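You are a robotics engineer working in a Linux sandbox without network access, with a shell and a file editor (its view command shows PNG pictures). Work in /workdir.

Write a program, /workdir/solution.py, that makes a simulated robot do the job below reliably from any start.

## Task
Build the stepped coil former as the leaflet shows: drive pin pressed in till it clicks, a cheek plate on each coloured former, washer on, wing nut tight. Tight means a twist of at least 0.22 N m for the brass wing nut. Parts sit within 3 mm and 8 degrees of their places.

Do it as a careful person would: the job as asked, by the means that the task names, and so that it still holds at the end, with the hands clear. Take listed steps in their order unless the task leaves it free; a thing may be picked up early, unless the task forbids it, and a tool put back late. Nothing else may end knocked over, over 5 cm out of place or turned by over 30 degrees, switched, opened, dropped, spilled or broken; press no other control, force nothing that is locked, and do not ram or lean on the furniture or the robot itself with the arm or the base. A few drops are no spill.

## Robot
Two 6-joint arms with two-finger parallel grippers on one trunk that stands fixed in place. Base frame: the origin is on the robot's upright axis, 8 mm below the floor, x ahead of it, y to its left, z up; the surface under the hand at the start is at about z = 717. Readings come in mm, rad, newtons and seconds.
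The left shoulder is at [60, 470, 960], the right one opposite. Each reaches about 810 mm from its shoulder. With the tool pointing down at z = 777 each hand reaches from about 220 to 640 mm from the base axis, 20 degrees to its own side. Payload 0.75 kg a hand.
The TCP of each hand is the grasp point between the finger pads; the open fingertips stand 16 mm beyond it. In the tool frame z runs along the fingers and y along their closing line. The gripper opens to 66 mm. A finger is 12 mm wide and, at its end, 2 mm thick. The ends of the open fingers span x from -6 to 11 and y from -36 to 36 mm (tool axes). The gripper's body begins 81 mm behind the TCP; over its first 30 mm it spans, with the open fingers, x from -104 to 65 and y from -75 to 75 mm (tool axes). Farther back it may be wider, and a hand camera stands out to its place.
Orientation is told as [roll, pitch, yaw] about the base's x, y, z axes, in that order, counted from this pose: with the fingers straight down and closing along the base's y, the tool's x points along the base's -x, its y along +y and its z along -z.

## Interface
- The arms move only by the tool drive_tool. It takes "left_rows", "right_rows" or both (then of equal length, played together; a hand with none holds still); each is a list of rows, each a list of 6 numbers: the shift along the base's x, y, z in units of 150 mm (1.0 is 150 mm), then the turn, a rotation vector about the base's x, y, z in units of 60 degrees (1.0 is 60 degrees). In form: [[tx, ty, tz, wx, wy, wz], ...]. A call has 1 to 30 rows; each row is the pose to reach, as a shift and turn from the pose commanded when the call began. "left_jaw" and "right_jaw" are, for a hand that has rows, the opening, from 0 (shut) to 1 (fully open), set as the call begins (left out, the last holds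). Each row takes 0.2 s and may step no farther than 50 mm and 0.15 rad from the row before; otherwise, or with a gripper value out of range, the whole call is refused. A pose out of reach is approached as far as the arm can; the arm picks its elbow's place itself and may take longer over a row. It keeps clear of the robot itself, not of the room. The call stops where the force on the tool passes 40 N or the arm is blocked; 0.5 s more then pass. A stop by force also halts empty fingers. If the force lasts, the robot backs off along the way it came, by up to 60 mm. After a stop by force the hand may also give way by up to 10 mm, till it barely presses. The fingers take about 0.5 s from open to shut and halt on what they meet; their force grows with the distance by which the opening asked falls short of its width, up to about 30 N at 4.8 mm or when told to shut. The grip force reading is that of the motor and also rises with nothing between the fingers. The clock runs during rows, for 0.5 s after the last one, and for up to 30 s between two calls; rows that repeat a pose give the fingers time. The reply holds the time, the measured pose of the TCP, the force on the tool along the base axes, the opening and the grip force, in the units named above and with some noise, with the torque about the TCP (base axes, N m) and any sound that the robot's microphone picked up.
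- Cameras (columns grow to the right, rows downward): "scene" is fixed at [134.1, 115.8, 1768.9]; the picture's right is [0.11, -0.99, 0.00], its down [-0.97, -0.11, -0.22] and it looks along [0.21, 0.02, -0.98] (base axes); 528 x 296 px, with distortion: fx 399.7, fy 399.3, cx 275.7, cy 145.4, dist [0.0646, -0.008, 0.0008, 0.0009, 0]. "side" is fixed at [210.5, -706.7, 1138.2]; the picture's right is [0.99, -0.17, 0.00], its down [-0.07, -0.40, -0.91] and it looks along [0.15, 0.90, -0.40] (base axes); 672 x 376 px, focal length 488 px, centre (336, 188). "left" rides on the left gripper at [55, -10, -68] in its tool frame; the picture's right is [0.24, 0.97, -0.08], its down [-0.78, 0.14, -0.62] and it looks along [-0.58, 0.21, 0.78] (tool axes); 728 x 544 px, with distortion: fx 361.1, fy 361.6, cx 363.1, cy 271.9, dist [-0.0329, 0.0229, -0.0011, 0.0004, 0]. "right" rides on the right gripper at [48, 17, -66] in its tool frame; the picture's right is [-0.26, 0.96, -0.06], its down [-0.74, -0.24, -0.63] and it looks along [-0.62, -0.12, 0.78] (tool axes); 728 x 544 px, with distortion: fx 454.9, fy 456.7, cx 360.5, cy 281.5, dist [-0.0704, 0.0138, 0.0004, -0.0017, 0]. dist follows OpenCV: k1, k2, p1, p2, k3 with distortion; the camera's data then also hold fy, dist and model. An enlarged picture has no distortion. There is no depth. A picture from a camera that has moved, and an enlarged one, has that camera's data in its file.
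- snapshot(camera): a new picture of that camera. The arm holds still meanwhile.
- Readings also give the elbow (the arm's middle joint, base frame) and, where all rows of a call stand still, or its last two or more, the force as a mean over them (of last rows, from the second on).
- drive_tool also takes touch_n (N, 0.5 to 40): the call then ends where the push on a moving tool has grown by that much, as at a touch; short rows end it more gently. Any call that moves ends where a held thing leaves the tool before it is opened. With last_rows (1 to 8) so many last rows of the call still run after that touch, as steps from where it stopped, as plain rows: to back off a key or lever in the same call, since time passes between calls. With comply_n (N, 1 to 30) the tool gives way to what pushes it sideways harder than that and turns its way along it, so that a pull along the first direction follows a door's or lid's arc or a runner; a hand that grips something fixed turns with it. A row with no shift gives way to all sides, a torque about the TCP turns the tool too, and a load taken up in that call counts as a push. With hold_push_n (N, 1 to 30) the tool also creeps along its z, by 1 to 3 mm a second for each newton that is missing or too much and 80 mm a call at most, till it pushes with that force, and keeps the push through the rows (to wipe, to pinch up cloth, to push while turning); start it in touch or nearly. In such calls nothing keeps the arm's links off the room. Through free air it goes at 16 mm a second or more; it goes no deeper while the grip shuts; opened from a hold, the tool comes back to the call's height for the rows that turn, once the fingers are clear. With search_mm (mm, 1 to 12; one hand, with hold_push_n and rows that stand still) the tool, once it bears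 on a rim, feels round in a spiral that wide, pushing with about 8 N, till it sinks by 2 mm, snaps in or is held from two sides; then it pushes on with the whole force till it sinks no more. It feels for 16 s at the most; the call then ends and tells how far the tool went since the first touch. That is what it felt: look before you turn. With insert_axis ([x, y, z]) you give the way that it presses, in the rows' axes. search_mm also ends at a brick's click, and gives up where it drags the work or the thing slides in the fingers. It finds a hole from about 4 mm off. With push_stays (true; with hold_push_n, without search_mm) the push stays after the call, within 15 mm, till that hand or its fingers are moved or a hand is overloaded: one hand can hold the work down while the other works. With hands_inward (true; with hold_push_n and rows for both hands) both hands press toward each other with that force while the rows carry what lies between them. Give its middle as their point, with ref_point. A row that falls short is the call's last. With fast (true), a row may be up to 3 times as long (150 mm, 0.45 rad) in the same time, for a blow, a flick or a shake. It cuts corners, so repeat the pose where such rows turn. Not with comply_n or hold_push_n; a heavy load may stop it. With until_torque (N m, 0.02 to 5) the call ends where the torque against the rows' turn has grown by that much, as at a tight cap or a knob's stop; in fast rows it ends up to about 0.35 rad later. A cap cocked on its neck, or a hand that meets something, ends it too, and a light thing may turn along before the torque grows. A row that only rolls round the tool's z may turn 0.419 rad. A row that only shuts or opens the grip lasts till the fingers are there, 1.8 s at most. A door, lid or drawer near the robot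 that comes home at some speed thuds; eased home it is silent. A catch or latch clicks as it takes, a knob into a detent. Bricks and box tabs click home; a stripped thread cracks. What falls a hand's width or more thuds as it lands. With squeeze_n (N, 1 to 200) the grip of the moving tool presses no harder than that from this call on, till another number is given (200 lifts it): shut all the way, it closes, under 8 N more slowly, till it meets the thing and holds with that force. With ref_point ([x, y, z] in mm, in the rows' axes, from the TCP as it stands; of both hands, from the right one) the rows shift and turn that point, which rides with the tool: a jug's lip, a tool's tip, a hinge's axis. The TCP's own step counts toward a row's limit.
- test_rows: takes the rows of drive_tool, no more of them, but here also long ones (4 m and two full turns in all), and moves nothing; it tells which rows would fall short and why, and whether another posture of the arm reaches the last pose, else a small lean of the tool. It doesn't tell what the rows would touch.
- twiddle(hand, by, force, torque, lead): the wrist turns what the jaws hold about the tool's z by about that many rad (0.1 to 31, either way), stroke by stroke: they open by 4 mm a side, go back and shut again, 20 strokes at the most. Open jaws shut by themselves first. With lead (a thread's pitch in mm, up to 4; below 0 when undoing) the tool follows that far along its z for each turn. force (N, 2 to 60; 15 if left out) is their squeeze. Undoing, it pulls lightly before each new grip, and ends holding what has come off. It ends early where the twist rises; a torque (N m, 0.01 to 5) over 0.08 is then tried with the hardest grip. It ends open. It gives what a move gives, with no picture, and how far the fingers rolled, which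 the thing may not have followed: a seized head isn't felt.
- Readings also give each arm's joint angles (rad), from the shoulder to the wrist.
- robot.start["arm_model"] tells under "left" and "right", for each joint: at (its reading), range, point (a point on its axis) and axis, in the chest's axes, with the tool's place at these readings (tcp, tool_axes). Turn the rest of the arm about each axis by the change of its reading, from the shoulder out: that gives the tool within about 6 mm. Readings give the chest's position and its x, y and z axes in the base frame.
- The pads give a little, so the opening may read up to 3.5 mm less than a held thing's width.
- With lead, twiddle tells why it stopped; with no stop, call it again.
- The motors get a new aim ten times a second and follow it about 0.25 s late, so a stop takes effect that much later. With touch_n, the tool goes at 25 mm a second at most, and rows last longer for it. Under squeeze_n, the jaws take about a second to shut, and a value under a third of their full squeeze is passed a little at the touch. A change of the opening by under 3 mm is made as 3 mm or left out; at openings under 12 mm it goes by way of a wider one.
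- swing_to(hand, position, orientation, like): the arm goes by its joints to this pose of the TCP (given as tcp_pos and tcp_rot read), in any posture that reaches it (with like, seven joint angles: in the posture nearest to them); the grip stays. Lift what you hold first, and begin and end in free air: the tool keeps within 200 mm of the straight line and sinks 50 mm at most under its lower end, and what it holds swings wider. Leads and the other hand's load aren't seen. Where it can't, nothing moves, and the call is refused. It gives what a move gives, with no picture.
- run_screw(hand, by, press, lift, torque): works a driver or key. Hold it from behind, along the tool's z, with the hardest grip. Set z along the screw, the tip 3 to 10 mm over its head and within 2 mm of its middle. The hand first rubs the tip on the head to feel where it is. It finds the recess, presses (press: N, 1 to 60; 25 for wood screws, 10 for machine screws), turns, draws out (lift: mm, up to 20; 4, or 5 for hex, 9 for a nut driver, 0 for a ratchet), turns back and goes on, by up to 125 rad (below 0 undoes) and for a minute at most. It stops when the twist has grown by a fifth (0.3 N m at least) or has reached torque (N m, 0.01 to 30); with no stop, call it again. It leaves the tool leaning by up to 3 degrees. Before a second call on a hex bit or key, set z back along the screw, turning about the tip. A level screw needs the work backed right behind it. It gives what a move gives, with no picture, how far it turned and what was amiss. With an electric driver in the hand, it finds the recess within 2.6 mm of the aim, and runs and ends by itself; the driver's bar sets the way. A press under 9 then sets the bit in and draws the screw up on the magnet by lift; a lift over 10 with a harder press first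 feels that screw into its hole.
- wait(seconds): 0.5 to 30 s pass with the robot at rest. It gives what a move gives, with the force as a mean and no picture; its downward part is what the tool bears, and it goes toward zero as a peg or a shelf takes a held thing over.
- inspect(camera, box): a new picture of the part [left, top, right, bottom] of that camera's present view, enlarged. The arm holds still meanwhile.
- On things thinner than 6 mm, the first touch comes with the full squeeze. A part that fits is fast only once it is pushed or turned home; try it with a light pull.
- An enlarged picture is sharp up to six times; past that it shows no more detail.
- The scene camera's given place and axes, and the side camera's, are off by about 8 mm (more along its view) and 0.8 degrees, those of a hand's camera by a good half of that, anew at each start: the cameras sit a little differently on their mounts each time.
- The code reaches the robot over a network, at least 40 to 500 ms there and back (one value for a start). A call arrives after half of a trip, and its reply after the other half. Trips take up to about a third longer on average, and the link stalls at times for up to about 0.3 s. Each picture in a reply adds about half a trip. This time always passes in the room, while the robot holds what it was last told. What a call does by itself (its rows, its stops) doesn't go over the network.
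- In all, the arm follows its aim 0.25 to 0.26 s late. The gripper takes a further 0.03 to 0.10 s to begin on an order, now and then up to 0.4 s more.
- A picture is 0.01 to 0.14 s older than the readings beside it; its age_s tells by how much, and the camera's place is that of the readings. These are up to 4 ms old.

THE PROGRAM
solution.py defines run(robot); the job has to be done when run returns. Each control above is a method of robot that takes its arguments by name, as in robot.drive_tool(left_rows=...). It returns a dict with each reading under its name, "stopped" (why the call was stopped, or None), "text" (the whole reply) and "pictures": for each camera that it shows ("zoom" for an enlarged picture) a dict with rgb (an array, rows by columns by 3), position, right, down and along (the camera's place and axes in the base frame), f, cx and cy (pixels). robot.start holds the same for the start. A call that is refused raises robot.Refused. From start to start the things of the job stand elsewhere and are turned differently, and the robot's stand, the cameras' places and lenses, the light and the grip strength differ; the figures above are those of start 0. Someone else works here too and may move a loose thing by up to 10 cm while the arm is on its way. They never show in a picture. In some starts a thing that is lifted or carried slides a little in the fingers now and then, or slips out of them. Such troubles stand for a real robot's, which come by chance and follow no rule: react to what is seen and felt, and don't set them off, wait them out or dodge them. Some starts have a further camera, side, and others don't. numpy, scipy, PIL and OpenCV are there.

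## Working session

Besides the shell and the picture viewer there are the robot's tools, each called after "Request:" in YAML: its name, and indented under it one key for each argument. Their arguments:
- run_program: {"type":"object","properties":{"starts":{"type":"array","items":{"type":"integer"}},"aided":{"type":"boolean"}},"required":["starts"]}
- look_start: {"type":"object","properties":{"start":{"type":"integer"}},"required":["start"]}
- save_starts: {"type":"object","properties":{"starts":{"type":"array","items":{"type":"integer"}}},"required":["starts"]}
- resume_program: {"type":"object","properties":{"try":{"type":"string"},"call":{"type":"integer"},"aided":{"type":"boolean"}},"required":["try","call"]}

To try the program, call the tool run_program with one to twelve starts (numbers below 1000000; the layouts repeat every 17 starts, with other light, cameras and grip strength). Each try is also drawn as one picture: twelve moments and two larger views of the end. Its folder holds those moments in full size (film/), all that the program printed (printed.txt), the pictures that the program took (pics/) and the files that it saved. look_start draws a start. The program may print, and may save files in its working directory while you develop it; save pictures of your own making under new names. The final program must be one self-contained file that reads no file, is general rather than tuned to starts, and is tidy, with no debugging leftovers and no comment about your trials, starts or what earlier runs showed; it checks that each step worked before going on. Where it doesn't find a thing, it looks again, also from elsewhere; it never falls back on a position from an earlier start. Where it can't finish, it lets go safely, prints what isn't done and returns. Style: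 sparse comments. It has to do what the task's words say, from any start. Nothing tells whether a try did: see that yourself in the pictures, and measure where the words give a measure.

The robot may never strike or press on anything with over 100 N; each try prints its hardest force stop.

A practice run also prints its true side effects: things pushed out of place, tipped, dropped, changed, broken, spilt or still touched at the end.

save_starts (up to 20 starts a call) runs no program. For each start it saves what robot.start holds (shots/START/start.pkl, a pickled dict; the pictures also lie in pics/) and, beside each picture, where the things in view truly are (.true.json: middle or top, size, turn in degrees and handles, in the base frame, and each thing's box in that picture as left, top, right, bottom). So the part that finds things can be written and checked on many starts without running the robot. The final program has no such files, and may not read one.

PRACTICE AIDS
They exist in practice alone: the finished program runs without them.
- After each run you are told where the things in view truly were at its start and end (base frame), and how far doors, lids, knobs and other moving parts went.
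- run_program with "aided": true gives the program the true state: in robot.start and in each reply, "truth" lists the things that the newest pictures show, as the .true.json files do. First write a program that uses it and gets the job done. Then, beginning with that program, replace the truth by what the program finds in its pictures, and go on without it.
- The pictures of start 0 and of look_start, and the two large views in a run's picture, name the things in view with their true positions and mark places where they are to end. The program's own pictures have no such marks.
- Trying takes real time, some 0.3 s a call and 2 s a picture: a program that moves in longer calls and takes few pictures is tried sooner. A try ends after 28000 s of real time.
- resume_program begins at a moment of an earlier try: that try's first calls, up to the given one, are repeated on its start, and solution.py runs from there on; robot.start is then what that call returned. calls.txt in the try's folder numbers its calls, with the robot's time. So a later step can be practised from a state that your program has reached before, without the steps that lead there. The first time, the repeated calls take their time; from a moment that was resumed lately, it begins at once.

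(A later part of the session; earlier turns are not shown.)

```bash
cd /workdir && cat src/p3.py
```

```text
# ---------------------------------------------------------------- arms

class Trouble(Exception):
    """A step did not work."""


class Missing(Trouble):
    """A thing was not found anywhere."""


JOINTS = [0, 1, 3, 4, 5, 6]
# How far the joints' zeros, the shoulder's pose and the tool's pose may be off.
ERROR_SPREAD = np.r_[0.04, 0.02, 0.02, 0.04, 0.04, 0.04, np.repeat([3, 0.01, 0.5, 0.01], 3)]
PLAY = np.array([5.3, 13, 6.7, 1.6, 1.7, 4.5]) / 1000
STIFFNESS = np.array([220, 220, 270, 120, 120, 60]) * 1000
SAG = np.array([0, 55, 13, 36, -21, 0]) / 1e6
ROW_UNITS = np.repeat([150, PI / 3], 3)


class Arm:
    """One arm. Poses are those of the true fingers; q holds the joint angles as read."""

    def __init__(self, robot, side):
        self.robot, self.side = robot, side
        model, chest = robot.start['arm_model'][side], np.array(robot.start['chest position'])
        self.zero, self.limits = np.array(model['at'])[JOINTS], np.array(model['range'])[JOINTS]
        self.points, self.axes = np.array(model['point'])[JOINTS] + chest, unit(np.array(model['axis'])[JOINTS])
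        self.flange = shift(*(model['tcp'] + chest))
        self.flange[:3, :3] = Rotation.from_matrix(np.transpose(model['tool_axes'])).as_matrix()
        self.shoulder = self.points[1]
        self.out = np.sign(self.shoulder[1])
        self.error = np.zeros(18)
        self.lead, self.moves_here, self.heard = np.zeros(6), 0, ''
        self.read(robot.start)
        self.lens = Picture(robot.start['pictures'][side])
        self.given_mount = self.mount = inv(self.forward(self.q)[0]) @ self.lens.cam
        self.load = self.held = None

    def read(self, reply):
        T = shift(*reply[self.side + '_tcp_pos'])
        T[:3, :3] = Rotation.from_euler('xyz', reply[self.side + '_tcp_rot']).as_matrix()
        self.q = self.solve(T @ DOWNWARD, np.array(reply[self.side + '_joint angles'])[JOINTS])[0]
        self.width, self.twist = reply[self.side + '_width'], reply[self.side + '_ft_torque'][2]
        self.force = np.array(reply[self.side + '_force'])  #DEV
        self.heard += str(reply.get('heard') or '')
        return reply

    def distance(self, T):
        return norm(T[:2, 3] - self.shoulder[:2])

    def forward(self, q):
        """Tool pose and Jacobian of the arm as it is drawn."""
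        T, axes, points = np.eye(4), [], []
        for axis, point, angle in zip(self.axes, self.points, q - self.zero):
            axes.append(T[:3, :3] @ axis)
            points.append(carry(T, point))
            joint = turn(*(axis * angle))
            joint[:3, 3] = point - joint[:3, :3] @ point
            T = T @ joint
        T = T @ self.flange
        return T, np.hstack([np.cross(axes, at(T) - points), axes]).T

    def solve(self, goal, q):
        for _ in range(30):
            T, J = self.forward(q)
            step = np.linalg.lstsq(J, gap6(goal, T), rcond=1e-7)[0]
            size = np.abs(step).max()
            q = q + step * min(1, 0.5 / (size + 1e-12))
            if size < 1e-5:
                return q, True
        return q, False

    def base(self):
        return shift(*self.shoulder) @ exp6(self.error[6:12]) @ shift(*-self.shoulder)

    def pose(self, q=None):
        q = self.q if q is None else q
        return self.base() @ self.forward(q + self.error[:6])[0] @ exp6(self.error[12:])

    def joints(self, goal, near=None):
        """Joint readings that put the fingers at goal, or None where they cannot get there."""
        goal = inv(self.base()) @ goal @ inv(exp6(self.error[12:]))
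        wrist = carry(goal @ inv(self.flange), self.points[4]) - self.shoulder
        if not 200 < norm(wrist) < 598:
            return None
        if near is None:
            near = np.array([0, 0.5, 1.3, 0, 1.2, 0])
            reach = at(self.forward(near)[0]) - self.shoulder
            near[0] = wrap(np.arctan2(wrist[1], wrist[0]) - np.arctan2(reach[1], reach[0])) * self.axes[0, 2]
            T, J = self.forward(near)
            near[5] = wrap(heading(goal) - heading(T)) * np.sign(J[5, 5])
        q, found = self.solve(goal, near + self.error[:6])
        q = q - self.error[:6]
        q[5] = wrap(q[5])
        free = np.all((q > self.limits[:, 0] + 0.05) & (q < self.limits[:, 1] - 0.05))
        return q if found and free and q[4] > 0.15 else None

    def strain(self, goal):
        """How awkward a pose is for the arm; infinite out of reach."""
        q = self.joints(goal)
        if q is None or abs(q[5]) > 2.8:
            return np.inf
        stretch = norm(carry(goal @ inv(self.flange), self.points[4]) - self.shoulder)
        spare = np.abs(self.limits - q[:, None])[:5].min()
        bent = 0.5 * abs(q[3]) + 3 * max(0.6 - q[4], 0) + 0.02 * q[5] ** 2
        return bent + max(stretch - 560, 0) ** 2 / 400 + 25 * max(0.15 - spare, 0)

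    def sensitivity(self, q, point):
        """How a thing seen at point shifts and turns with each of the arm's errors."""
        T, J = self.pose(q), self.forward(q + self.error[:6])[1]
        J = np.hstack([J, np.eye(6), np.kron(np.eye(2), T[:3, :3])])
        pivots = np.repeat([at(T), self.shoulder, at(T)], 6, 0)
        J[:3] += np.cross(J[3:].T, point - pivots).T
        return J

    def way(self, goal, step):
        """Joint readings along the straight line to goal, easing in and out."""
        end = self.joints(goal)
        if end is None:
            raise Trouble(f'the {self.side} hand cannot reach {at(goal).round()}')
        start, change = at(self.pose()), end - self.q
        swing = max(norm(self.forward(self.q + k * change)[1][3:] @ change) for k in (0, 0.5, 1))
        n = int(1.6 * max(norm(at(goal) - start) / step, swing / 0.11)) + 1
        path = []
        for part in (1 - np.cos(np.arange(1, n) * PI / n)) / 2:
            q = self.q + part * change
            T = self.pose(q)
            T[:3, 3] = start + part * (at(goal) - start)
            straight = self.joints(T, q)
            path.append(q if straight is None else straight)
        return path + [end]

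    def command(self, q):
        """The pose to ask for, so that the arm sags to these joint readings."""
        return self.forward(q + SAG * self.forward(q)[1][2])[0]

    def drive(self, path, pressing=False, **options):
        """Follows joint readings; each joint's command leads it by the play of its friction."""
        while path:
            part, path = path[:26], path[26:]
            before, start, rows = self.command(self.q + self.lead), self.q, []
            for k, q in enumerate(part):
                lead = PLAY * np.clip((q - (part[k - 2] if k > 1 else start)) / 4e-4, -1, 1)
                rows.append(gap6(self.command(q + lead), before))
            n = int(max(norm(rows[0][:3]) / 45, norm(rows[0][3:]) / 0.14)) + 1
            rows = [rows[0] * k / n for k in range(1, n)] + rows + rows[-1:]
            reply = self.send((rows / ROW_UNITS).tolist(), **options)
            self.lead = q + lead - self.q
            log('drive', side=self.side, q0=start, aim=q, lead=lead, q=self.q, n=len(rows), reply=reply)  #DEV
            fell_short = 'out of reach' in reply['text']
            if reply['stopped'] or fell_short:
                self.lead = np.zeros(6)
            if self.load and (self.width < 1.5 or 'left the tool' in (reply['stopped'] or '')):
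                raise Trouble(f'the {NAMES[self.unload().kind]} slipped out of the fingers')
            if fell_short and norm(at(self.pose(q)) - at(self.pose())) > 15:
                raise Trouble(f'the {self.side} hand cannot get to {at(self.pose(q)).round()}')
            if reply['stopped']:
                break
            if not pressing and not fell_short:
                self.moves_here = 1 if norm(q - start) > 0.15 else min(self.moves_here + 1, 3)
                self.lead += (lead - self.lead) / self.moves_here
        return reply

    def send(self, rows, opening=None, **options):
        options[self.side + '_rows'] = rows
        if opening is not None:
            options[self.side + '_jaw'] = float(np.clip(opening / OPEN, 0, 1))
        return self.read(self.robot.drive_tool(**options))

    def unload(self):
        thing, self.load = self.load, None
        thing.pose = self.pose() @ self.held
        return thing

    def jaws(self, opening, **options):
        return self.send([[0.0] * 6] * 3, opening, **options)

    def move(self, goal, step=33, **options):
        reply = self.drive(self.way(goal, step), **options)
        if reply['stopped'] and not options.get('pressing'):
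            raise Trouble(f"the {self.side} arm was stopped: {reply['stopped']}")
        return reply

    def settle(self, goal, tolerance=0.6, tries=6, point=(0, 0, TIP)):
        """Moves until a point of the hand rests where goal puts it; its height matters less."""
        for _ in range(tries):
            miss = carry(goal, point) - carry(self.pose(), point)
            note('   settle', miss)  #DEV
            if norm(miss * [1, 1, 0.4]) < tolerance:
                break
            self.move(goal, 12)

    def wrist(self, q=None):
        """How far the upright hand is rolled, clockwise from above."""
        return -np.sign(self.forward(self.q)[1][5, 5]) * (self.q if q is None else q)[5]

    def roll(self, goal, **options):
        change = np.r_[np.zeros(5), np.sign(self.forward(self.q)[1][5, 5]) * (self.wrist() - goal)]
        parts = np.linspace(0, 1, int(abs(change[5]) / 0.25) + 2)
        return self.drive([self.q + part * change for part in parts], fast=True, **options)

    def windup(self, force):
        """How far each joint gives while the hand pushes straight down."""
        return -self.forward(self.q)[1][2] * force / STIFFNESS

    def press(self, goal, force, then=(), **options):
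        """Pushes straight down at goal, and keeps the push through any further poses."""
        path, windup = self.way(goal, 3), self.windup(force)
        wound = np.clip(self.lead - np.clip(self.lead, -PLAY, PLAY), *np.sort([0 * windup, 0.7 * windup], 0))
        more = [self.joints(T, path[-1]) for T in then]
        parts = np.linspace(0, 1, len(path) + 3)[1:]
        path = [q + wound + part * (windup - wound) for q, part in zip(path + 2 * path[-1:], parts)]
        return self.drive(path + [q + windup for q in more if q is not None], pressing=True, **options)

    def pulled_in(self, T):
        """The first pose from T toward the shoulder that the hand can reach."""
        inward = unit((self.shoulder - at(T)) * [1, 1, 0])
        poses = (shift(*distance * inward) @ T for distance in range(0, 200, 8))
        return next((pose for pose in poses if self.joints(pose) is not None), T)

    def travel(self, goal, height, **options):
        """Goes up to a height, across and down again."""
        here = self.pose()
        if here[2, 3] < height - 8:
            self.move(self.pulled_in(shift(z=height - here[2, 3]) @ here))
        self.move(self.pulled_in(shift(z=max(height - goal[2, 3], 0)) @ goal), **options)
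        if goal[2, 3] < height - 1:
            self.move(goal)

    def clear_of_robot(self, q, margin=10):
        """Whether the robot itself is out of the way of these joint readings."""
        before, goal = self.forward(self.q + self.lead)[0], self.forward(q)[0]
        stops = [self.forward(self.q + part * (q - self.q))[0] for part in (0.25, 0.5, 0.75, 1)]
        stops = [shift(z=max(before[2, 3] - T[2, 3], 0) * (1 - k / 4)) @ T for k, T in enumerate(stops)]
        rows = np.array([gap6(T, before) for T in stops + [goal, shift(-margin, 0, -0.8 * margin) @ goal]])
        for last, row in zip(rows[:, 3:], rows[1:, 3:]):
            if norm(row - last) > PI:
                row -= 2 * PI * unit(row)
        text = self.robot.test_rows(**{self.side + '_rows': (rows / ROW_UNITS).tolist()})['text']
        if 'fall short' in text: note('REFUSED', at(goal), text[text.index('fall short'):][:150])  #DEV
        return 'fall short' not in text

    def look(self, point=None):
        """A picture of the whole view, or an enlarged one of what is round a point."""
        size = np.array(self.lens.clear.shape[::-1])
        box = np.r_[0, 0, size]
        if point is not None:
            middle = self.lens.pixels(carry(inv(self.pose() @ self.mount), point))
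            box = box / 3 + np.tile(np.clip(middle - size / 6, 0, size * 2 / 3), 2)
        pic = Picture(self.robot.inspect(camera=self.side, box=box.astype(int).tolist())['pictures']['zoom'])
        pic.arm, pic.q = self, self.solve(pic.cam @ inv(self.given_mount), self.q)[0]
        pic.cam = self.pose(pic.q) @ self.mount
        return pic

    def cover_fingers(self, pic):
        for side in (1, -1):
            corners = np.vstack([finger_corners(self.width, side, h) for h in range(0, 100, 10)])
            pic.cover(carry(inv(self.mount) if pic.arm is self else inv(pic.cam) @ self.pose(), corners))

    def find_mount(self, pics):
        """Places the camera against the open fingers, which stand still in the mean picture."""
        mean = copy(pics[0])
        mean.light = np.mean([pic.light for pic in pics], 0)
        mean.cam = self.given_mount
        slack = (10, 10, 10, 0.01, 0.01, 0.01)
        fits = [fit([mean], fingers(self.width), shift(x, y), slack, 7) for x, y in product((-7, 0, 7), repeat=2)]
        best = max(fits, key=lambda f: f.quality)
        if best.quality < 0.6:
            raise Trouble(f'the {self.side} camera does not show its fingers')
        self.mount = inv(best.pose) @ self.given_mount


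Sighting = namedtuple('Sighting', 'pic mark seen info')


def calibrate(arms, sightings, scale):
    """Finds the arms' errors and the things' scale at which all sightings of each thing agree."""
    def placed(o):
        T = o.seen.copy()
        T[:3, 3] *= scale
        return o.pic.arm.pose(o.pic.q) @ o.pic.arm.mount @ T

    marks = {o.mark: level(placed(o)) for o in sightings}
    first = 18 * len(arms) + 1
    column = {mark: first + 6 * k for k, mark in enumerate(marks)}
    floor = np.diag([0.15] * 3 + [0.0005] * 3) ** 2
    for tolerance in (400, 100, 30, 10, 5, 3, 3, 3):
        stiffness = np.r_[np.tile(ERROR_SPREAD, len(arms)) ** -2, 0.04 ** -2, np.full(6 * len(marks), 1e-6)]
        strain = np.r_[np.concatenate([arm.error for arm in arms]), scale - 0.97, np.zeros(6 * len(marks))]
        for mark, T in marks.items():
            tilt = log6(inv(level(T)) @ T)[3:5]
            k = column[mark] + 3
            strain[k:k + 2], stiffness[k:k + 2] = tilt, 1e6 / (1 + (norm(tilt) * 1e3 / tolerance) ** 2) ** 2
        H, pull = np.diag(stiffness), -stiffness * strain
        for o in sightings:
            arm, T = o.pic.arm, placed(o)
            mark, own = marks[o.mark], np.kron(np.eye(2), T[:3, :3].T)
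            J = np.zeros((6, len(pull)))
            k = 18 * arms.index(arm)
            J[:, k:k + 18] = arm.sensitivity(o.pic.q, at(T))
            J[:3, first - 1] = T[:3, :3] @ o.seen[:3, :3].T @ at(o.seen)
            J[:, column[o.mark]:column[o.mark] + 6] = -np.kron(np.eye(2), mark[:3, :3])
            J, miss = own @ J, own @ gap6(T, facing_like(mark, T))
            weight = inv(inv(o.info) + floor)
            weight = weight / (1 + miss @ weight @ miss / tolerance ** 2)
            H += J.T @ weight @ J
            pull -= J.T @ weight @ miss
        step = np.linalg.solve(H, pull)
        for k, arm in enumerate(arms):
            arm.error = arm.error + step[18 * k:18 * k + 18]
        scale += step[first - 1]
        marks = {mark: T @ exp6(step[column[mark]:column[mark] + 6]) for mark, T in marks.items()}
    return round(scale, 4), marks
```

```bash
cd /workdir && cat src/p5.py; cat dev/build.py; ls runs 2>/dev/null | tail -5; ls
```

```text
# ---------------------------------------------------------------- handling

Plan = namedtuple('Plan', 'cost arm spin grip width opening')
# Nominal width between the fingers, depth of the fingertips under the top, depth of the contact.
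GRIPS = {**{kind: (SIZES[kind][1], 9.5, 5) for kind in FORMERS}, 'cheek': (56, 9, 2), 'washer': (30, 7, 1.5),
         'nut': (20, 11, 10), 'wings': (49.4, 6, -2.9), 'lying nut': (48.8, 8.5, 1), 'pin': (6, 14, 7),
         'lying pin': (6, 5, 0), 'mandrel': (10, 18, 9)}
TILTS = [0, 0.25, -0.25, 0.5, -0.5]
STEEP = 0.66
BY_END = (-0.5, -37)
COMFORT = 552


def hand_clearance(T, width, opening, obstacles):
    """Distance of obstacles from the hand at T while its fingers close from opening to width."""
    x, y, z = carry(inv(T), obstacles).T
    y, height = np.abs(y), TIP - z
    finger = [np.maximum(-1.6 - 0.347 * height - x, x - 8.44 - 0.202 * height),
              np.maximum(width / 2 - y, y - opening / 2 - 1.68 - 0.435 * height), -height]
    camera = [np.abs(x - 50) - 25, y - 40, 65 - height]
    rails = [np.abs(x) - 45, y - 75, 97 - height]
    bracket = [np.abs(x + 20) - 85, y - 35, 97 - height]
    gaps = np.array([finger, camera, rails, bracket])
    return np.min(norm(np.maximum(gaps, 0), axis=1) + np.minimum(gaps.max(1), 0))


def hover(T, height):
    """The hand's pose over T; where it leans so that its camera would look too far, it also draws back."""
    back = max(height - 26, 0) * np.clip(-2 * T[2, 0], 0, 1)
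    return shift(z=height - 0.9 * back) @ T @ shift(z=-back)


def between_pads(held):
    """A held rod's pose, laid into the plane halfway between the flat pads."""
    y, z = unit(held[:3, 1] * [0, 1, 0]), unit(held[:3, 2] * [1, 0, 1])
    T = shift(held[0, 3], 0, held[2, 3])
    T[:3, :3] = np.c_[np.cross(y, z), y, z]
    return T


class Handler(Bench):
    """Picks things up and carries them."""

    def obstacles(self, but):
        points = [[0, 0, 0]]
        for thing in self.things:
            if thing.known and thing is not but and all(thing is not arm.load for arm in self.arms):
                own = self.shape(thing.form).lines[:, :3]
                if thing.form in ('pin', 'mandrel'):
                    tall = own[own[:, 2] > (-60 if thing.kind == 'pin' else 20)]
                    own = np.vstack([own] + [tall + [x, y, 6] for x, y in product((-9, 9), repeat=2)])
                points.append(carry(thing.pose, own))
        return np.vstack(points)

    def floor(self, T):
        """The height of the board or table under a place."""
        return self.table + any(board.distance(T) < 0 for board in self.boards) * BOARD * self.scale

    def grip(self, kind, tilt=0.0, slide=0.0, room=np.inf):
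        """The hand's pose in the frame of a thing that it holds across its y, or of the nut held by its wings."""
        _, depth, contact = np.array(GRIPS[kind]) * self.scale
        beyond = (min(depth, room) - contact - 6 * abs(np.sin(tilt))) / np.cos(tilt)
        top = self.seat('mandrel')[2, 3] if kind == 'mandrel' else 0
        across = turn(z=PI / 2 * (kind == 'wings'))
        return shift(slide, 0, top - contact) @ across @ turn(y=tilt) @ DOWNWARD @ shift(-PAD_X, 0, beyond - TIP)

    def spins(self, kind):
        count = 16 if kind in ('pin', 'washer', 'mandrel') else 2
        return [turn(z=2 * PI * k / count) for k in range(count)]

    def near_post(self, T, width):
        """The price of how close the hand at T comes to the post."""
        axis = carry(self.mandrel.pose, np.outer(np.linspace(0, POST_TOP * self.scale - 3, 40), UP))
        return max(7.5 - hand_clearance(T, width, width + 3, axis), 0) ** 2 / 2

    def strain(self, arm, T, rise):
        return max(arm.strain(T), arm.strain(shift(z=max(rise, 0)) @ T))

    def best_spin(self, arm, kind, grip):
        """The turn of a held thing on the mandrel that suits the arm best, with its strain."""
        seat, choices = self.mandrel.pose @ self.seat(kind) @ shift(z=4 * (kind == 'pin')), []
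        rise = 45 if kind == 'pin' else POST_TOP * self.scale + 35 - self.seat(kind)[2, 3]
        for spin in self.spins('washer' if kind == 'nut' else kind):
            T = seat @ spin @ grip
            cost = self.strain(arm, T, rise) + self.near_post(T, GRIPS[kind][0] - 1)
            choices.append((cost + (kind == 'pin' and spin[0, 0] > 0), spin, T))
        for cost, spin, T in sorted(choices, key=lambda choice: choice[0]):
            if cost < np.inf and (lean(T) < 0.9 or self.free_way(arm, T)):
                return cost, spin
        return np.inf, None

    def free_way(self, arm, T, margin=10):
        self.make_way(arm, T)
        return arm.clear_of_robot(arm.joints(T), margin)

    def plans(self, thing, onward, hold=None, ways=None):
        """Plans to take a thing at these tilts and slides; onward(arm, grip) prices what is to follow."""
        hold, obstacles, plans = hold or thing.form, self.obstacles(thing), []
        width = GRIPS[hold][0] * self.scale
        room = max(thing.pose[2, 3] - self.floor(thing.pose), SIZES[thing.form][3] * self.scale) + 1
        tilts = TILTS + ([0.63, -0.63, 0.78, -0.78] if hold in ('pin', 'mandrel') else [STEEP])
        ways = ways or product(tilts, (0, 10, -10) if hold in FORMERS else [0])
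        for arm, (tilt, slide) in product([arm for arm in self.arms if not arm.load], ways):
            grip = self.grip(hold, tilt, slide, room)
            price = 4 * abs(tilt) + 2 * (tilt == STEEP) + abs(slide) / 12 + onward(arm, grip)
            for spin in self.spins(hold) if price < np.inf else ():
                T = thing.grip_frame() @ spin @ grip
                cost = price + arm.strain(T)
                if cost < np.inf:
                    cost = max(cost, price + self.strain(arm, hover(T, 70), self.cruise(arm) - T[2, 3] - 65))
                for spare in (14, 10, 7) if cost < np.inf else ():
                    opening = min(width + spare, OPEN)
                    crowding = max(3.5 - hand_clearance(T, width, opening, obstacles), 0)
                    plans.append(Plan(cost + crowding / 2 + 5 / spare, arm, spin, grip, width, opening))
        return plans

    def choose(self, thing, plans, margin=10):
        """The best plan that keeps the arm that far from the robot's body."""
        refused = []
        for plan in sorted(plans, key=lambda plan: plan.cost):
            T = thing.grip_frame() @ plan.spin @ plan.grip
            if plan.cost < 14 and not any(arm is plan.arm and np.allclose(T, other) for arm, other in refused):
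                if self.free_way(plan.arm, T, margin):
                    note('plan', thing.form, plan.cost, plan.arm.side, 'tilt', -np.arcsin(plan.grip[0, 2]), plan.opening, len(refused), margin)  #DEV
                    return plan
                refused.append((plan.arm, T))
        return None

    def refresh(self, thing, pics, least=0.55):
        """Updates the pose of a thing that the pictures should show about where it was."""
        model, slack = self.shape(thing.form), (3, 3, 1.5, *[0.002 if lean(thing.pose) < 0.03 else 0.03] * 2, 0.1)
        f = fit(pics, model, thing.pose, slack, 2.5)
        if f.quality < 0.8:
            f = max(f, fit(pics, model, thing.pose, slack, 7), key=lambda f: f.quality)
        note('refresh', thing.kind, f.quality, f.shown, gap6(f.pose, thing.pose) * [1, 1, 1, 57, 57, 57])  #DEV
        show(f'{thing.kind} {f.quality:.2f}', pics[-1], [(model, f.pose)])  #DEV
        if f.quality < least:
            raise Trouble(f'the {NAMES[thing.kind]} is not where it was')
        thing.pose = f.pose

    def grasp(self, thing, plan):
        def above(height):
            return hover(thing.grip_frame() @ plan.spin @ plan.grip, height)

        arm, kind, pics = plan.arm, thing.kind, []
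        self.go(arm, above(70), opening=OPEN)
        for height in (70, 26):
            arm.settle(above(height), 4, 1)
            pics.append(self.look(arm))
            self.refresh(thing, pics, 0.45 if kind == 'pin' else 0.55)
        arm.jaws(plan.opening)
        arm.settle(above(18 if kind in ('pin', 'nut') else 15), 1.0, 3)
        arm.move(above(0), 6)
        note('at grip', gap6(arm.pose(), above(0))[:3])  #DEV
        arm.settle(above(0), 1.2, 2)
        arm.jaws(0, squeeze_n=8 if kind == 'nut' else 200)
        note('width', arm.width, plan.width)  #DEV
        if abs(arm.width + 1 - plan.width) > 2:
            arm.press(shift(z=0.5) @ arm.pose(), 0)
            arm.jaws(0)
        if abs(arm.width + 1 - plan.width) > 3:
            raise Trouble(f'the fingers did not get the {NAMES[kind]}')

    def take(self, thing, plan):
        self.grasp(thing, plan)
        arm, thing.pose = plan.arm, thing.pose @ plan.spin
        arm.load, arm.held = thing, inv(arm.pose()) @ thing.pose
        arm.held[1, 3] = 0
        arm.move(shift(z=35) @ arm.pose(), 12)
        too_near = BODY_FRONT + 15 + SIZES[thing.form][0] / 2 - thing.pose[0, 3]
        if too_near > 0:
            arm.move(shift(too_near) @ arm.pose(), 12)

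    def check_load(self, arm, more=(), sunk=0.0):
        """Measures how the load sits in the fingers, but for the pin's reach, which is left to touch."""
        pic, kind = self.look(arm), arm.load.form
        hand, best = arm.pose(pic.q), None
        if kind == 'pin':
            model, slack = self.shape('held pin'), (1.5, 0.05, 2 if more else 0.05, 0.0005, 0.05, 0.001)
            slides = product((0, 4, -4), (0, 4, -4) if more else [0], np.radians(range(-28, 29, 2)))
            if not more and visible(pic, model, inv(arm.mount) @ arm.held)[1] < 0.3:
                return self.cover_load(pic)
        else:
            model, slack = self.shape(kind), (3, 1, 3, 0.02, 0.1, 0.05)
            slides = product((0, 4, -4, 9, -9), (0, 4, -4), np.radians([0, 8, -8, 17, -17, 28, -28]))
        for x, z, tilt in sorted(slides, key=lambda slide: norm(np.array(slide) / [4, 4, 0.17])):
            slid = shift(PAD_X + x, 0, TIP - 4 + z) @ turn(y=tilt) @ shift(-PAD_X, 0, 4 - TIP)
            f = fit([pic, *more], model, hand @ slid @ arm.held @ shift(z=sunk), slack, 2.5)
            if best is None or f.quality > best.quality + 0.04:
                best = f
            if best.quality > 0.9:
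                break
        note('held', kind, best.quality, best.shown, log6(inv(hand @ arm.held) @ best.pose) * [1, 1, 1, 57, 57, 57], 'w', arm.width)  #DEV
        for p in (pic, *more): show(f'held {best.quality:.2f}', p, [(model, best.pose)])  #DEV
        if best.quality < 0.45:
            raise Trouble(f'the {NAMES[arm.load.kind]} sits askew in the fingers')
        held = inv(hand) @ best.pose
        arm.held = between_pads(held @ shift(z=(inv(held) @ arm.held)[2, 3])) if kind == 'pin' else held
        return self.cover_load(pic)

    def let_go(self, arm, rise):
        arm.jaws(arm.width + (8 if arm.unload().kind == 'pin' else 14))
        arm.move(shift(z=rise) @ arm.pose(), 10)

    def clutter(self, but):
        """Points of the other things and of the boards' edges."""
        return np.vstack([self.obstacles(but)[::3]] + [board.rim() for board in self.boards])

    def over_table(self, T, margin):
        """Whether a place lies that far behind the line of the boards' near corners."""
        corners = [min(board.rim(), key=lambda p: p[0]) for board in self.boards]
        xs, ys, _ = np.transpose(sorted(corners, key=lambda p: p[1]))
        return T[0, 3] > np.interp(T[1, 3], ys, xs) + margin

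    def free_place(self, arm, taker):
        """A level resting pose for the load, clear of all else and handy for the arm that takes it next."""
        length, width, r, height = np.array(SIZES[arm.load.form]) * self.scale
        clutter, here, places = self.clutter(arm.load), arm.pose(), []
        for x, y in product(range(245, 480, 12), range(-300, 420, 12)):
            spot = shift(x, y, self.floor(shift(x, y)) + height)
            cost = sum(max(a.distance(spot) - COMFORT, 0) for a in (arm, taker)) / 20 + apart(spot, here) / 1000
            if cost > 6 or self.boards[1].distance(spot) < 0 or not self.over_table(spot, 40):
                continue
            for yaw in np.arange(12) * PI / 6:
                T = spot @ turn(z=yaw)
                room = outside(carry(inv(T), clutter), length, width + 14, r).min()
                if room > 3:
                    places.append((cost + max(14 - room, 0) / 4 + max(270 - x, 0) / 60 + max(340 - x, 0) / 400, T))
        obstacles = self.obstacles(arm.load)
        for _, T in sorted(places, key=lambda place: place[0]):
            hand = T @ inv(arm.held)
            if (self.strain(arm, hand, self.cruise(arm) - hand[2, 3]) < 2.5
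                    and hand_clearance(hand, arm.width, arm.width + 14, obstacles) > 0
                    and self.handy(taker, arm.load, T)
                    and arm.clear_of_robot(arm.joints(hand))):
                note('place', _, at(T), heading(T))  #DEV
                return T
        raise Trouble(f'there is no room to set the {NAMES[arm.load.kind]} down')

    def handy(self, arm, thing, T):
        """Whether the arm could easily take a thing that lies at T."""
        if thing.form == 'lying pin':
            hands = [T @ spin @ self.grip(thing.form, *BY_END) for spin in self.spins(thing.form)]
            return any(self.strain(arm, hand, 150) < 1.5 and carry(hand, -150 * UP)[0] > BODY_FRONT + 70
                       and hand_clearance(hand, 6, 20, self.obstacles(thing)) > 3 for hand in hands)
        grips = (spin @ self.grip(thing.form, tilt) for tilt in (0, -0.25, -0.5) for spin in self.spins(thing.form))
        return thing is arm.load or any(self.strain(arm, T @ grip, 150) < 1.5 for grip in grips)

    def put_down(self, arm, taker, sweep=0.0):
        """Sets the load down in a free place, coming in from sweep along the load's y."""
        place = self.free_place(arm, taker)
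        self.go(arm, place @ shift(0, sweep, 25) @ inv(arm.held))
        if not sweep:
            with suppress(Trouble):
                self.check_load(arm)
        arm.settle(arm.pulled_in(place @ shift(0, sweep, 9) @ inv(arm.held)), 1, 2)
        arm.move(arm.pulled_in(place @ shift(z=-1.5) @ inv(arm.held)), 3, pressing=True)
        note('put', gap6(arm.pose() @ arm.held, place)[:3], arm.force, arm.width)  #DEV
        if sweep: show('put', self.look(arm), [(self.shape('nut'), arm.pose() @ arm.held)])  #DEV
        self.let_go(arm, 30)

    def outlook(self, arm, aim, pic):
        """A pose beside aim from which the camera sees the mandrel past the load."""
        model, choices = self.shape('mandrel'), []
        mouth = self.scale * np.array([0, 0, POST_TOP] if self.stack else [PIN_X, 0, 0])
        key = Shape(model.lines[norm(model.lines[:, :3] - mouth, axis=1) < 6], model.solids)
        for distance, angle in product((0.1, 20, 35, 50, 65, 80), np.arange(12) * PI / 6):
            T = shift(distance * np.cos(angle), distance * np.sin(angle)) @ aim
            C = inv(T @ arm.mount) @ self.mandrel.pose
            seen = visible(pic, model, C)[1] + 0.5 * visible(pic, key, C)[1]
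            cost = distance / 150 - seen + self.strain(arm, T, self.cruise(arm) - T[2, 3]) / 10
            way = np.linspace(at(T @ arm.held), at(aim @ arm.held), 30) - at(self.mandrel.pose)
            choices.append((cost + 9 * (not self.stack and norm(way[:, :2], axis=1).min() < 15), T))
        return min(choices, key=lambda choice: choice[0])[1]
import sys,glob,re
src=''.join(open(f).read() for f in sorted(glob.glob('/workdir/src/p[1-9].py')))
if sys.argv[1]=='final':
    src=''.join(l for l in src.splitlines(True) if '#DEV' not in l)
else:
    src+=open('/workdir/dev/head.py').read()+open(f'/workdir/dev/{sys.argv[1]}.py').read()
    if len(sys.argv)>2: open('/workdir/resume.txt','w').write(' '.join(sys.argv[2:]))
open('/workdir/solution.py','w').write(src); compile(src,'s','exec'); print(len(src.splitlines()),'lines')
054_start65
054_start66
055_start103
056_start103
057_start103
dev
final_052.py
pics
resume.txt
runs
shots
solution.py
src
src_031
src_036
src_038
src_044
src_050
start0
v
```

```bash
cd /workdir && cat dev/e15.py; echo ------; cat dev/head.py; echo -----; cat dev/full.py; echo -----; cat dev/dry.py | head -150; ls -d 05[4-7]_*
```

```text
def main(j):
    try:
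        if not j.things: j.survey(); checkpoint(j, 'survey')
        j.persist(j.every('pin')[0], 4); note('DONE'); print('DONE')
    finally: j.withdraw()
------


import pickle, os, sys, time, traceback
np.set_printoptions(precision=2, suppress=True, linewidth=220)
LOG = []; NCALL = [0]; NOTES = open('notes.txt', 'w'); CLOCK = [0]
def note(*a):
    print(NCALL[0], *[round(float(x), 3) if isinstance(x, (float, np.floating)) else x for x in a], file=NOTES, flush=True)
def log(tag, **k):
    if 'reply' in k: k['reply'] = {a: b for a, b in k['reply'].items() if a not in ('pictures', 'truth')}
    LOG.append(dict(tag=tag, call=NCALL[0], **k))
def show(tag, pic, items):
    im = pic.rgb[..., ::-1].astype(np.uint8).copy()
    for M, T in items:
        C = inv(pic.cam) @ T; L, _ = visible(pic, M, C)
        if len(L):
            for u in project(pic, L, C)[1]: cv2.circle(im, tuple(int(v) for v in np.round(u * 16)), 18, (255, 0, 255), -1, cv2.LINE_AA, 4)
    LOG.append(dict(tag='show', name=tag, call=NCALL[0], jpg=cv2.imencode('.jpg', im, [1, 80])[1], cam=pic.cam, clear=cv2.imencode('.png', pic.clear)[1], poses=[T for _, T in items]))
class Spy:
    def __init__(self, robot): self._r = robot; self.start = robot.start; self.Refused = robot.Refused
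    def __getattr__(self, name):
        f = getattr(self._r, name)
        def call(**k):
            NCALL[0] += 1; r = f(**k); CLOCK[0] = r.get('clock', CLOCK[0])
            if r.get('stopped'): note('STOPPED', r['stopped'])
            for key in r:
                if 'sound' in key or 'hear' in key: note('SOUND', r[key])
            return r
        return call
def checkpoint(job, tag):
    def flat(a): return {k: v for k, v in a.__dict__.items() if k not in ('robot', 'load', 'arms', 'things', 'mandrel', 'sample', 'boards', 'lens')}
    idx = lambda t: job.things.index(t) if t in job.things else None
    st = dict(job=flat(job), arms=[flat(a) for a in job.arms], things=[t.__dict__ for t in job.things], loads=[idx(a.load) for a in job.arms], call=NCALL[0], clock=CLOCK[0], tag=tag, boards=[tuple(b) for b in job.boards], lens=[dict(a.lens.__dict__, rgb=None, light=None) if tag == 'survey' else None for a in job.arms])
    LOG.append(dict(tag='state', st=pickle.dumps(st), call=NCALL[0])); note('CHECKPOINT', tag, 't', CLOCK[0], 'cpu', time.process_time())
def restore(robot, cls):
    run_, call = open('/workdir/resume.txt').read().split()
    st = pickle.loads([e for e in pickle.load(open(f'/workdir/runs/{run_}/log.pkl', 'rb')) if e['tag'] == 'state' and e['call'] == int(call)][-1]['st'])
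    job = cls.__new__(cls); job.__dict__.update(st['job']); job.robot = robot; NCALL[0] = st['call']
    job.things = [Thing.__new__(Thing) for _ in st['things']]; job.arms = [Arm.__new__(Arm) for _ in st['arms']]
    for t, d in zip(job.things, st['things']): t.form = d['kind']; t.__dict__.update(d)
    for a, d, k in zip(job.arms, st['arms'], st['loads']): a.moves_here = 0; a.heard = ''; a.__dict__.update(d); a.robot = robot; a.load = None if k is None else job.things[k]; q = a.q; a.read(robot.start); a.lead = a.lead + q - a.q
    job.boards = [Board(*b) for b in st['boards']]
    for a, d in zip(job.arms, pickle.loads([e for e in pickle.load(open(f'/workdir/runs/{run_}/log.pkl', 'rb')) if e['tag'] == 'state'][0]['st'])['lens']): a.lens = Picture.__new__(Picture); a.lens.__dict__.update(d)
    return job
def run(robot):
    robot = Spy(robot)
    try:
        main(restore(robot, Job) if robot.start.get('clock', 1) > 0 else Job(robot))
    except Exception:
        note(traceback.format_exc()); print(traceback.format_exc()[-600:])
    finally:
        note('END t', CLOCK[0], 'cpu', time.process_time()); pickle.dump(LOG, open('log.pkl', 'wb'))
-----
def main(j):
    try:
        if not j.things: j.survey(); checkpoint(j, 'survey')
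        j.build(); note('DONE'); print('DONE')
    finally: j.withdraw()
-----
import os,sys,json,glob,pickle
os.chdir('/tmp'); exec(compile(open('/workdir/solution.py').read(),'/workdir/solution.py','exec'))
KIND={'mandrel':'mandrel','brown':'cheek','wide':'washer','drive':'pin','brass':'nut',**{k:k for k in FORMERS}}
class Mock:
    Refused=KeyError
    def __init__(s,k):
        s.start=pickle.load(open(f'/workdir/shots/{k}/start.pkl','rb')); s.r=dict(s.start); s.A={n:Arm(s,n) for n in('left','right')}; s.C={n:a.command(a.q) for n,a in s.A.items()}; s.r['clock']=0; s.n=0
    def test_rows(s,**k): return {'text':''}
    def wait(s,**k): return dict(s.r)
    def inspect(s,camera,box):
        a=s.A[camera]; C=a.forward(a.q)[0]@a.given_mount; return {'pictures':{'zoom':dict(s.start['pictures'][camera],position=at(C),right=C[:3,0],down=C[:3,1],along=C[:3,2])}}
    def drive_tool(s,**k):
        n='left' if 'left_rows' in k else 'right'; a=s.A[n]; rows=np.array(k[n+'_rows'])*ROW_UNITS; assert len(rows)<=30; P=C0=s.C[n]; m=3 if k.get('fast') else 1; json.dumps(k)
        for r in rows:
            T=turn(*r[3:])@C0; T[:3,3]=at(C0)+r[:3]; g=gap6(T,P); assert norm(g[:3])<50*m and norm(g[3:])<.15*m,g; P=T; a.q=a.solve(T,a.q)[0]
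        q=a.q
        for _ in range(3): a.q=q-SAG*a.forward(a.q)[1][2]
        b=J.arms[n=='right']; fr=sys._getframe(3).f_locals
        if 'lead' in fr: a.q=fr['q']
        else: a.q=b.q
        s.C[n]=P; T=a.forward(a.q)[0]; ja=np.zeros(7); ja[JOINTS]=a.q; s.r['clock']+=0.2*len(rows)+.5
        s.r.update({n+'_tcp_pos':at(T),n+'_tcp_rot':Rotation.from_matrix((T@DOWNWARD)[:3,:3]).as_euler('xyz'),n+'_joint angles':ja,'stopped':None})
        names=[f.name for f in traceback.extract_stack()]
        if n+'_jaw' in k:
            w=k[n+'_jaw']*66
            if w==0 and 'grasp' in names: w=sys._getframe(4).f_locals['plan'].width-1
            s.r[n+'_width']=w
        if 'press_pin' in names: s.n+=1; s.r['heard']='snap' if s.n>12 else None
        if 'turn_nut' in names:
            t=J.every('nut')[0]; g=(inv(J.mandrel.pose@J.seat('nut'))@t.pose)[2,3]; t.pose=shift(z=-.15*(g>0))@t.pose; s.r[n+'_ft_torque']=[0,0,0.1+(g<=0)]
        return dict(s.r)
fit=lambda pics,model,guess,slack=None,reach=0: Fit(guess,.95,1,np.eye(6))
Course.entered=lambda self,least: -self.height()>least
for k in map(int,sys.argv[1:]):
    th={(t['name'],tuple(t.get('centre',[0]))):t for f in glob.glob(f'/workdir/shots/{k}/pics/*.true.json') for t in json.load(open(f))['things']}.values()
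    J=Job(Spy(Mock(k))); J.scale=sc=round([t['size'][0]/130 for t in th if t['name'].startswith('mandrel')][0],3)
    for t in th:
        a=KIND.get(t['name'].split()[0])
        if a: J.things.append(Thing(a,shift(*t['centre'][:2],t['foot_top_z'][0]+SIZES[a][3]*sc)@turn(z=np.radians(t['yaw']))))
    J.table=J.mandrel.pose[2,3]-30*sc
    for n in('former board','cheek board'):
        b=[t for t in th if t['name']==n]
        J.boards.append(Board(shift(*b[0]['centre'])@turn(z=np.radians(b[0]['yaw'])),*b[0]['size'][:2]) if b else Board(shift(*np.mean([at(t.pose) for t in J.things if t.kind in('cheek','washer')],0)),250,280))
    Job.spot=lambda self,t,pics,place=None: Fit(t.pose,.9,1,None)
    NCALL[0]=0; main(J); print(k,NCALL,CLOCK)ls: cannot access '05[4-7]_*': No such file or directory
```

```bash
cd /workdir && for d in 054_start*; do echo "== $d"; grep -E "offered|push|TRY|held pin|home|TROUBLE|pin top" $d/printed.txt | cut -c1-170 | head -24; done
```

```text
== 054_start*grep: 054_start*/printed.txt: No such file or directory
```

```bash
cd /workdir/runs && ls -d 05[2-7]_* | tr '\n' ' '; ls 054_start65; for d in 054_start*; do echo "== $d"; grep -E "offered|push|TRY|held pin|home|TROUBLE|pin top" $d/notes.txt | cut -c1-150 | head -22; done
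```

```text
052_start37 052_start39 052_start40 052_start42 052_start50 052_start51 052_start53 052_start55 052_start58 052_start60 053_start103 053_start61 053_start62 053_start63 053_start64 053_start65 053_start66 054_start103 054_start65 054_start66 055_start103 056_start103 057_start103 calls.txt
film
film.png
log.pkl
notes.txt
pics
printed.txt
solution.py
== 054_start103
88 held pin 0.89 0.689 [ 2.88 -0.04 -0.02 -0.01 -0.01 -0.  ] w 4.3
93 held pin 1.0 0.679 [ 0.11 -0.04  0.   -0.01 -0.03 -0.  ] w 4.3
99 held pin 0.952 0.692 [-0.12 -0.01  0.36 -0.    0.01  0.  ] w 4.3
106    offered [-0.76 -2.   -0.65] [2.  2.6 7.3]
108    push 5 [ 0.66  0.46 -5.71]
109    push 7 [ 0.55  0.63 -8.71]
110    push 9 [ 0.44 -0.32 -9.94]
113 held pin 0.915 0.689 [ 1.18 -0.04  8.19 -0.01  1.54 -0.  ] w 4.3
113 TRY pin 0 [ 0.12 -0.31  3.29] [-0.75  0.6  -9.6 ] [-2.4 -2.7 -2.8]
114 home pin [-0.72  0.53 -9.37] -12.975
126 pin top 0.981 1.0 [ 0.72 -0.46  3.35]
146 pin top 0.975 1.0 [ 0.13  1.62 -0.92]
167 pin top 0.963 1.0 [0.51 0.72 1.07]
187 pin top 0.988 1.0 [0.5  0.69 0.87]
== 054_start65
89 held pin 0.905 0.692 [-1.09  0.05 -0.01  0.03 -0.56  0.  ] w 4.0
93 held pin 0.892 0.692 [-0.14 -0.02  0.   -0.01  0.03 -0.  ] w 4.0
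99 held pin 0.849 0.71 [-0.67  0.03  0.45  0.01  0.22 -0.  ] w 4.0
106    offered [-0.55 -0.37 -2.43] [0.9 2.4 2.1]
108    push 5 [-0.03  0.25 -7.14]
109    push 7 [ 0.22 -0.1  -7.93]
110    push 9 [ 0.14  0.59 -8.64]
113 held pin 0.787 0.664 [ 0.47 -0.07  9.27 -0.03  0.85  0.  ] w 4.2
113 TRY pin 0 [ 0.64 -0.2   3.96] [-0.93  0.55 -8.54] [-0.5 -0.8 -1.2]
114 home pin [-0.1  -0.27 -8.62] -12.95
123 pin top 0.906 1.0 [ 0.61 -0.2   3.28]
139 pin top 0.925 1.0 [-1.7   2.4  -0.17]
157 pin top 0.912 1.0 [ 0.16 -0.74 -0.38]
== 054_start66
63 held pin 0.733 0.421 [ 0.9   0.   -0.02  0.02  1.22  0.01] w 4.5
67 held pin 0.936 0.439 [-0.85 -0.01 -0.   -0.01 -1.4  -0.  ] w 4.5
73 held pin 0.855 0.713 [-0.94 -0.04  0.41 -0.02 -0.28 -0.  ] w 4.5
80    offered [-0.04  1.07 -4.07] [-0.9  0.8  2.2]
82    push 5 [-0.    0.25 -7.31]
83    push 7 [ 0.18 -0.51 -9.44]
84    push 9 [ 0.26  0.27 -9.95]
87 held pin 0.767 0.657 [ 0.09  0.05  8.98  0.02 -0.03  0.  ] w 4.8
87 TRY pin 0 [ 0.05 -0.92  2.51] [ 0.03 -0.26 -9.57] [-0.8  1.5 -1.8]
88 home pin [-0.11 -0.38 -9.59] -13.936
97 pin top 0.887 1.0 [-0.56 -0.04  4.64]
117 pin top 0.931 1.0 [-1.04 -0.32  0.41]
132 pin top 0.887 1.0 [-0.17 -0.16 -0.82]
```

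```bash
cd /workdir && grep -n -E "SIZES =|PIN_X|POST_TOP" src/p1.py src/p2.py | head; grep -n -A6 "^SIZES" src/p*.py; grep -n -B2 -A14 "kind == 'mandrel'" src/p1.py src/p2.py | head -60; cat dev/ed.py
```

```text
src/p1.py:26:SIZES = {
src/p1.py:38:PIN_X, PIN_TOP, POST_TOP = 20.0, 80.0, 95.7
src/p1.py:148:                 ring(5.3, z), ring(3.3, z, PIN_X, 16), ring(3.3, z, -PIN_X, 16)]
src/p1.py:180:             ring(3.93, POST_TOP, n=32)]
src/p1.py:181:    solids = [(0, 100, 58, 16, -14, 0), (0, 10, 10, 5, 0, POST_TOP)]
src/p1.py:187:    lines.append(rod(5, z + 3, POST_TOP - 2))
src/p1.py:189:        solids.append((PIN_X, 6, 6, 3, 0, PIN_TOP))
src/p1.py:191:        lines.append(ring(3.05, 0, x=PIN_X))
src/p1.py:26:SIZES = {
src/p1.py-27-    'white': (88, 46, 19.3, 12), 'blue': (81, 41, 17.2, 12), 'green': (74, 36, 15.1, 12),
src/p1.py-28-    'yellow': (67, 31, 13.0, 12), 'red': (60, 26, 10.9, 12), 'cheek': (100, 56, 16, 4),
src/p1.py-29-    'washer': (30, 30, 15, 3), 'nut': (50, 21, 10, 12), 'pin': (6, 6, 3, 94),
src/p1.py-30-    'block': (26, 26, 3, 22), 'mandrel': (130, 100, 12, 30), 'lying nut': (22, 50, 5, 7),
src/p1.py-31-    'lying pin': (94, 6, 2, 3.5),
src/p1.py-32-}
src/p1.py-196-def shape(kind, scale, stack=()):
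src/p1.py-197-    """The edges of a thing, about the middle of its top face (of the mandrel: of its foot's)."""
src/p1.py:198:    if kind == 'mandrel':
src/p1.py-199-        lines, solids = mandrel(stack)
src/p1.py-200-    elif kind == 'nut':
src/p1.py-201-        lines, solids = wing_nut()
src/p1.py-202-    elif kind == 'lying nut':
src/p1.py-203-        lines, solids = lying_nut()
src/p1.py-204-    elif kind == 'block':
src/p1.py-205-        lines, solids = [outline(26, 26, 3, 0), ring(3.2, 0)], [(0, 26, 26, 3, -22, 0)]
src/p1.py-206-    elif kind in ('pin', 'held pin'):
src/p1.py-207-        tip = [ring(3, -93, n=56, wall=94)] if kind == 'held pin' else []
src/p1.py-208-        lines, solids = [rod(3, -92, -2, n=30), ring(1.9, 0, n=20), *tip], [(0, 6, 6, 3, -94, 0)]
src/p1.py-209-    elif kind == 'lying pin':
src/p1.py-210-        sides = [line((-45, 0, 0), (45, 0, 0), 24, tube=r) for r in (3, -3)]
src/p1.py-211-        lines, solids = sides + [line((x, -2, 0), (x, 2, 0), 6) for x in (47, -47)], []
src/p1.py-212-    else:
def sub(f,a,b):
    f='/workdir/src/'+f+'.py'; s=open(f).read(); assert s.count(a)==1,(f,a,s.count(a)); open(f,'w').write(s.replace(a,b))
def cut(f,a,b,new):
    """replace from marker a up to (not including) marker b (None: to the end)"""
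    f='/workdir/src/'+f+'.py'; s=open(f).read(); assert s.count(a)==1,(f,a,s.count(a)); i=s.index(a); k=len(s) if b is None else s.index(b,i+1); open(f,'w').write(s[:i]+new+s[k:])
```

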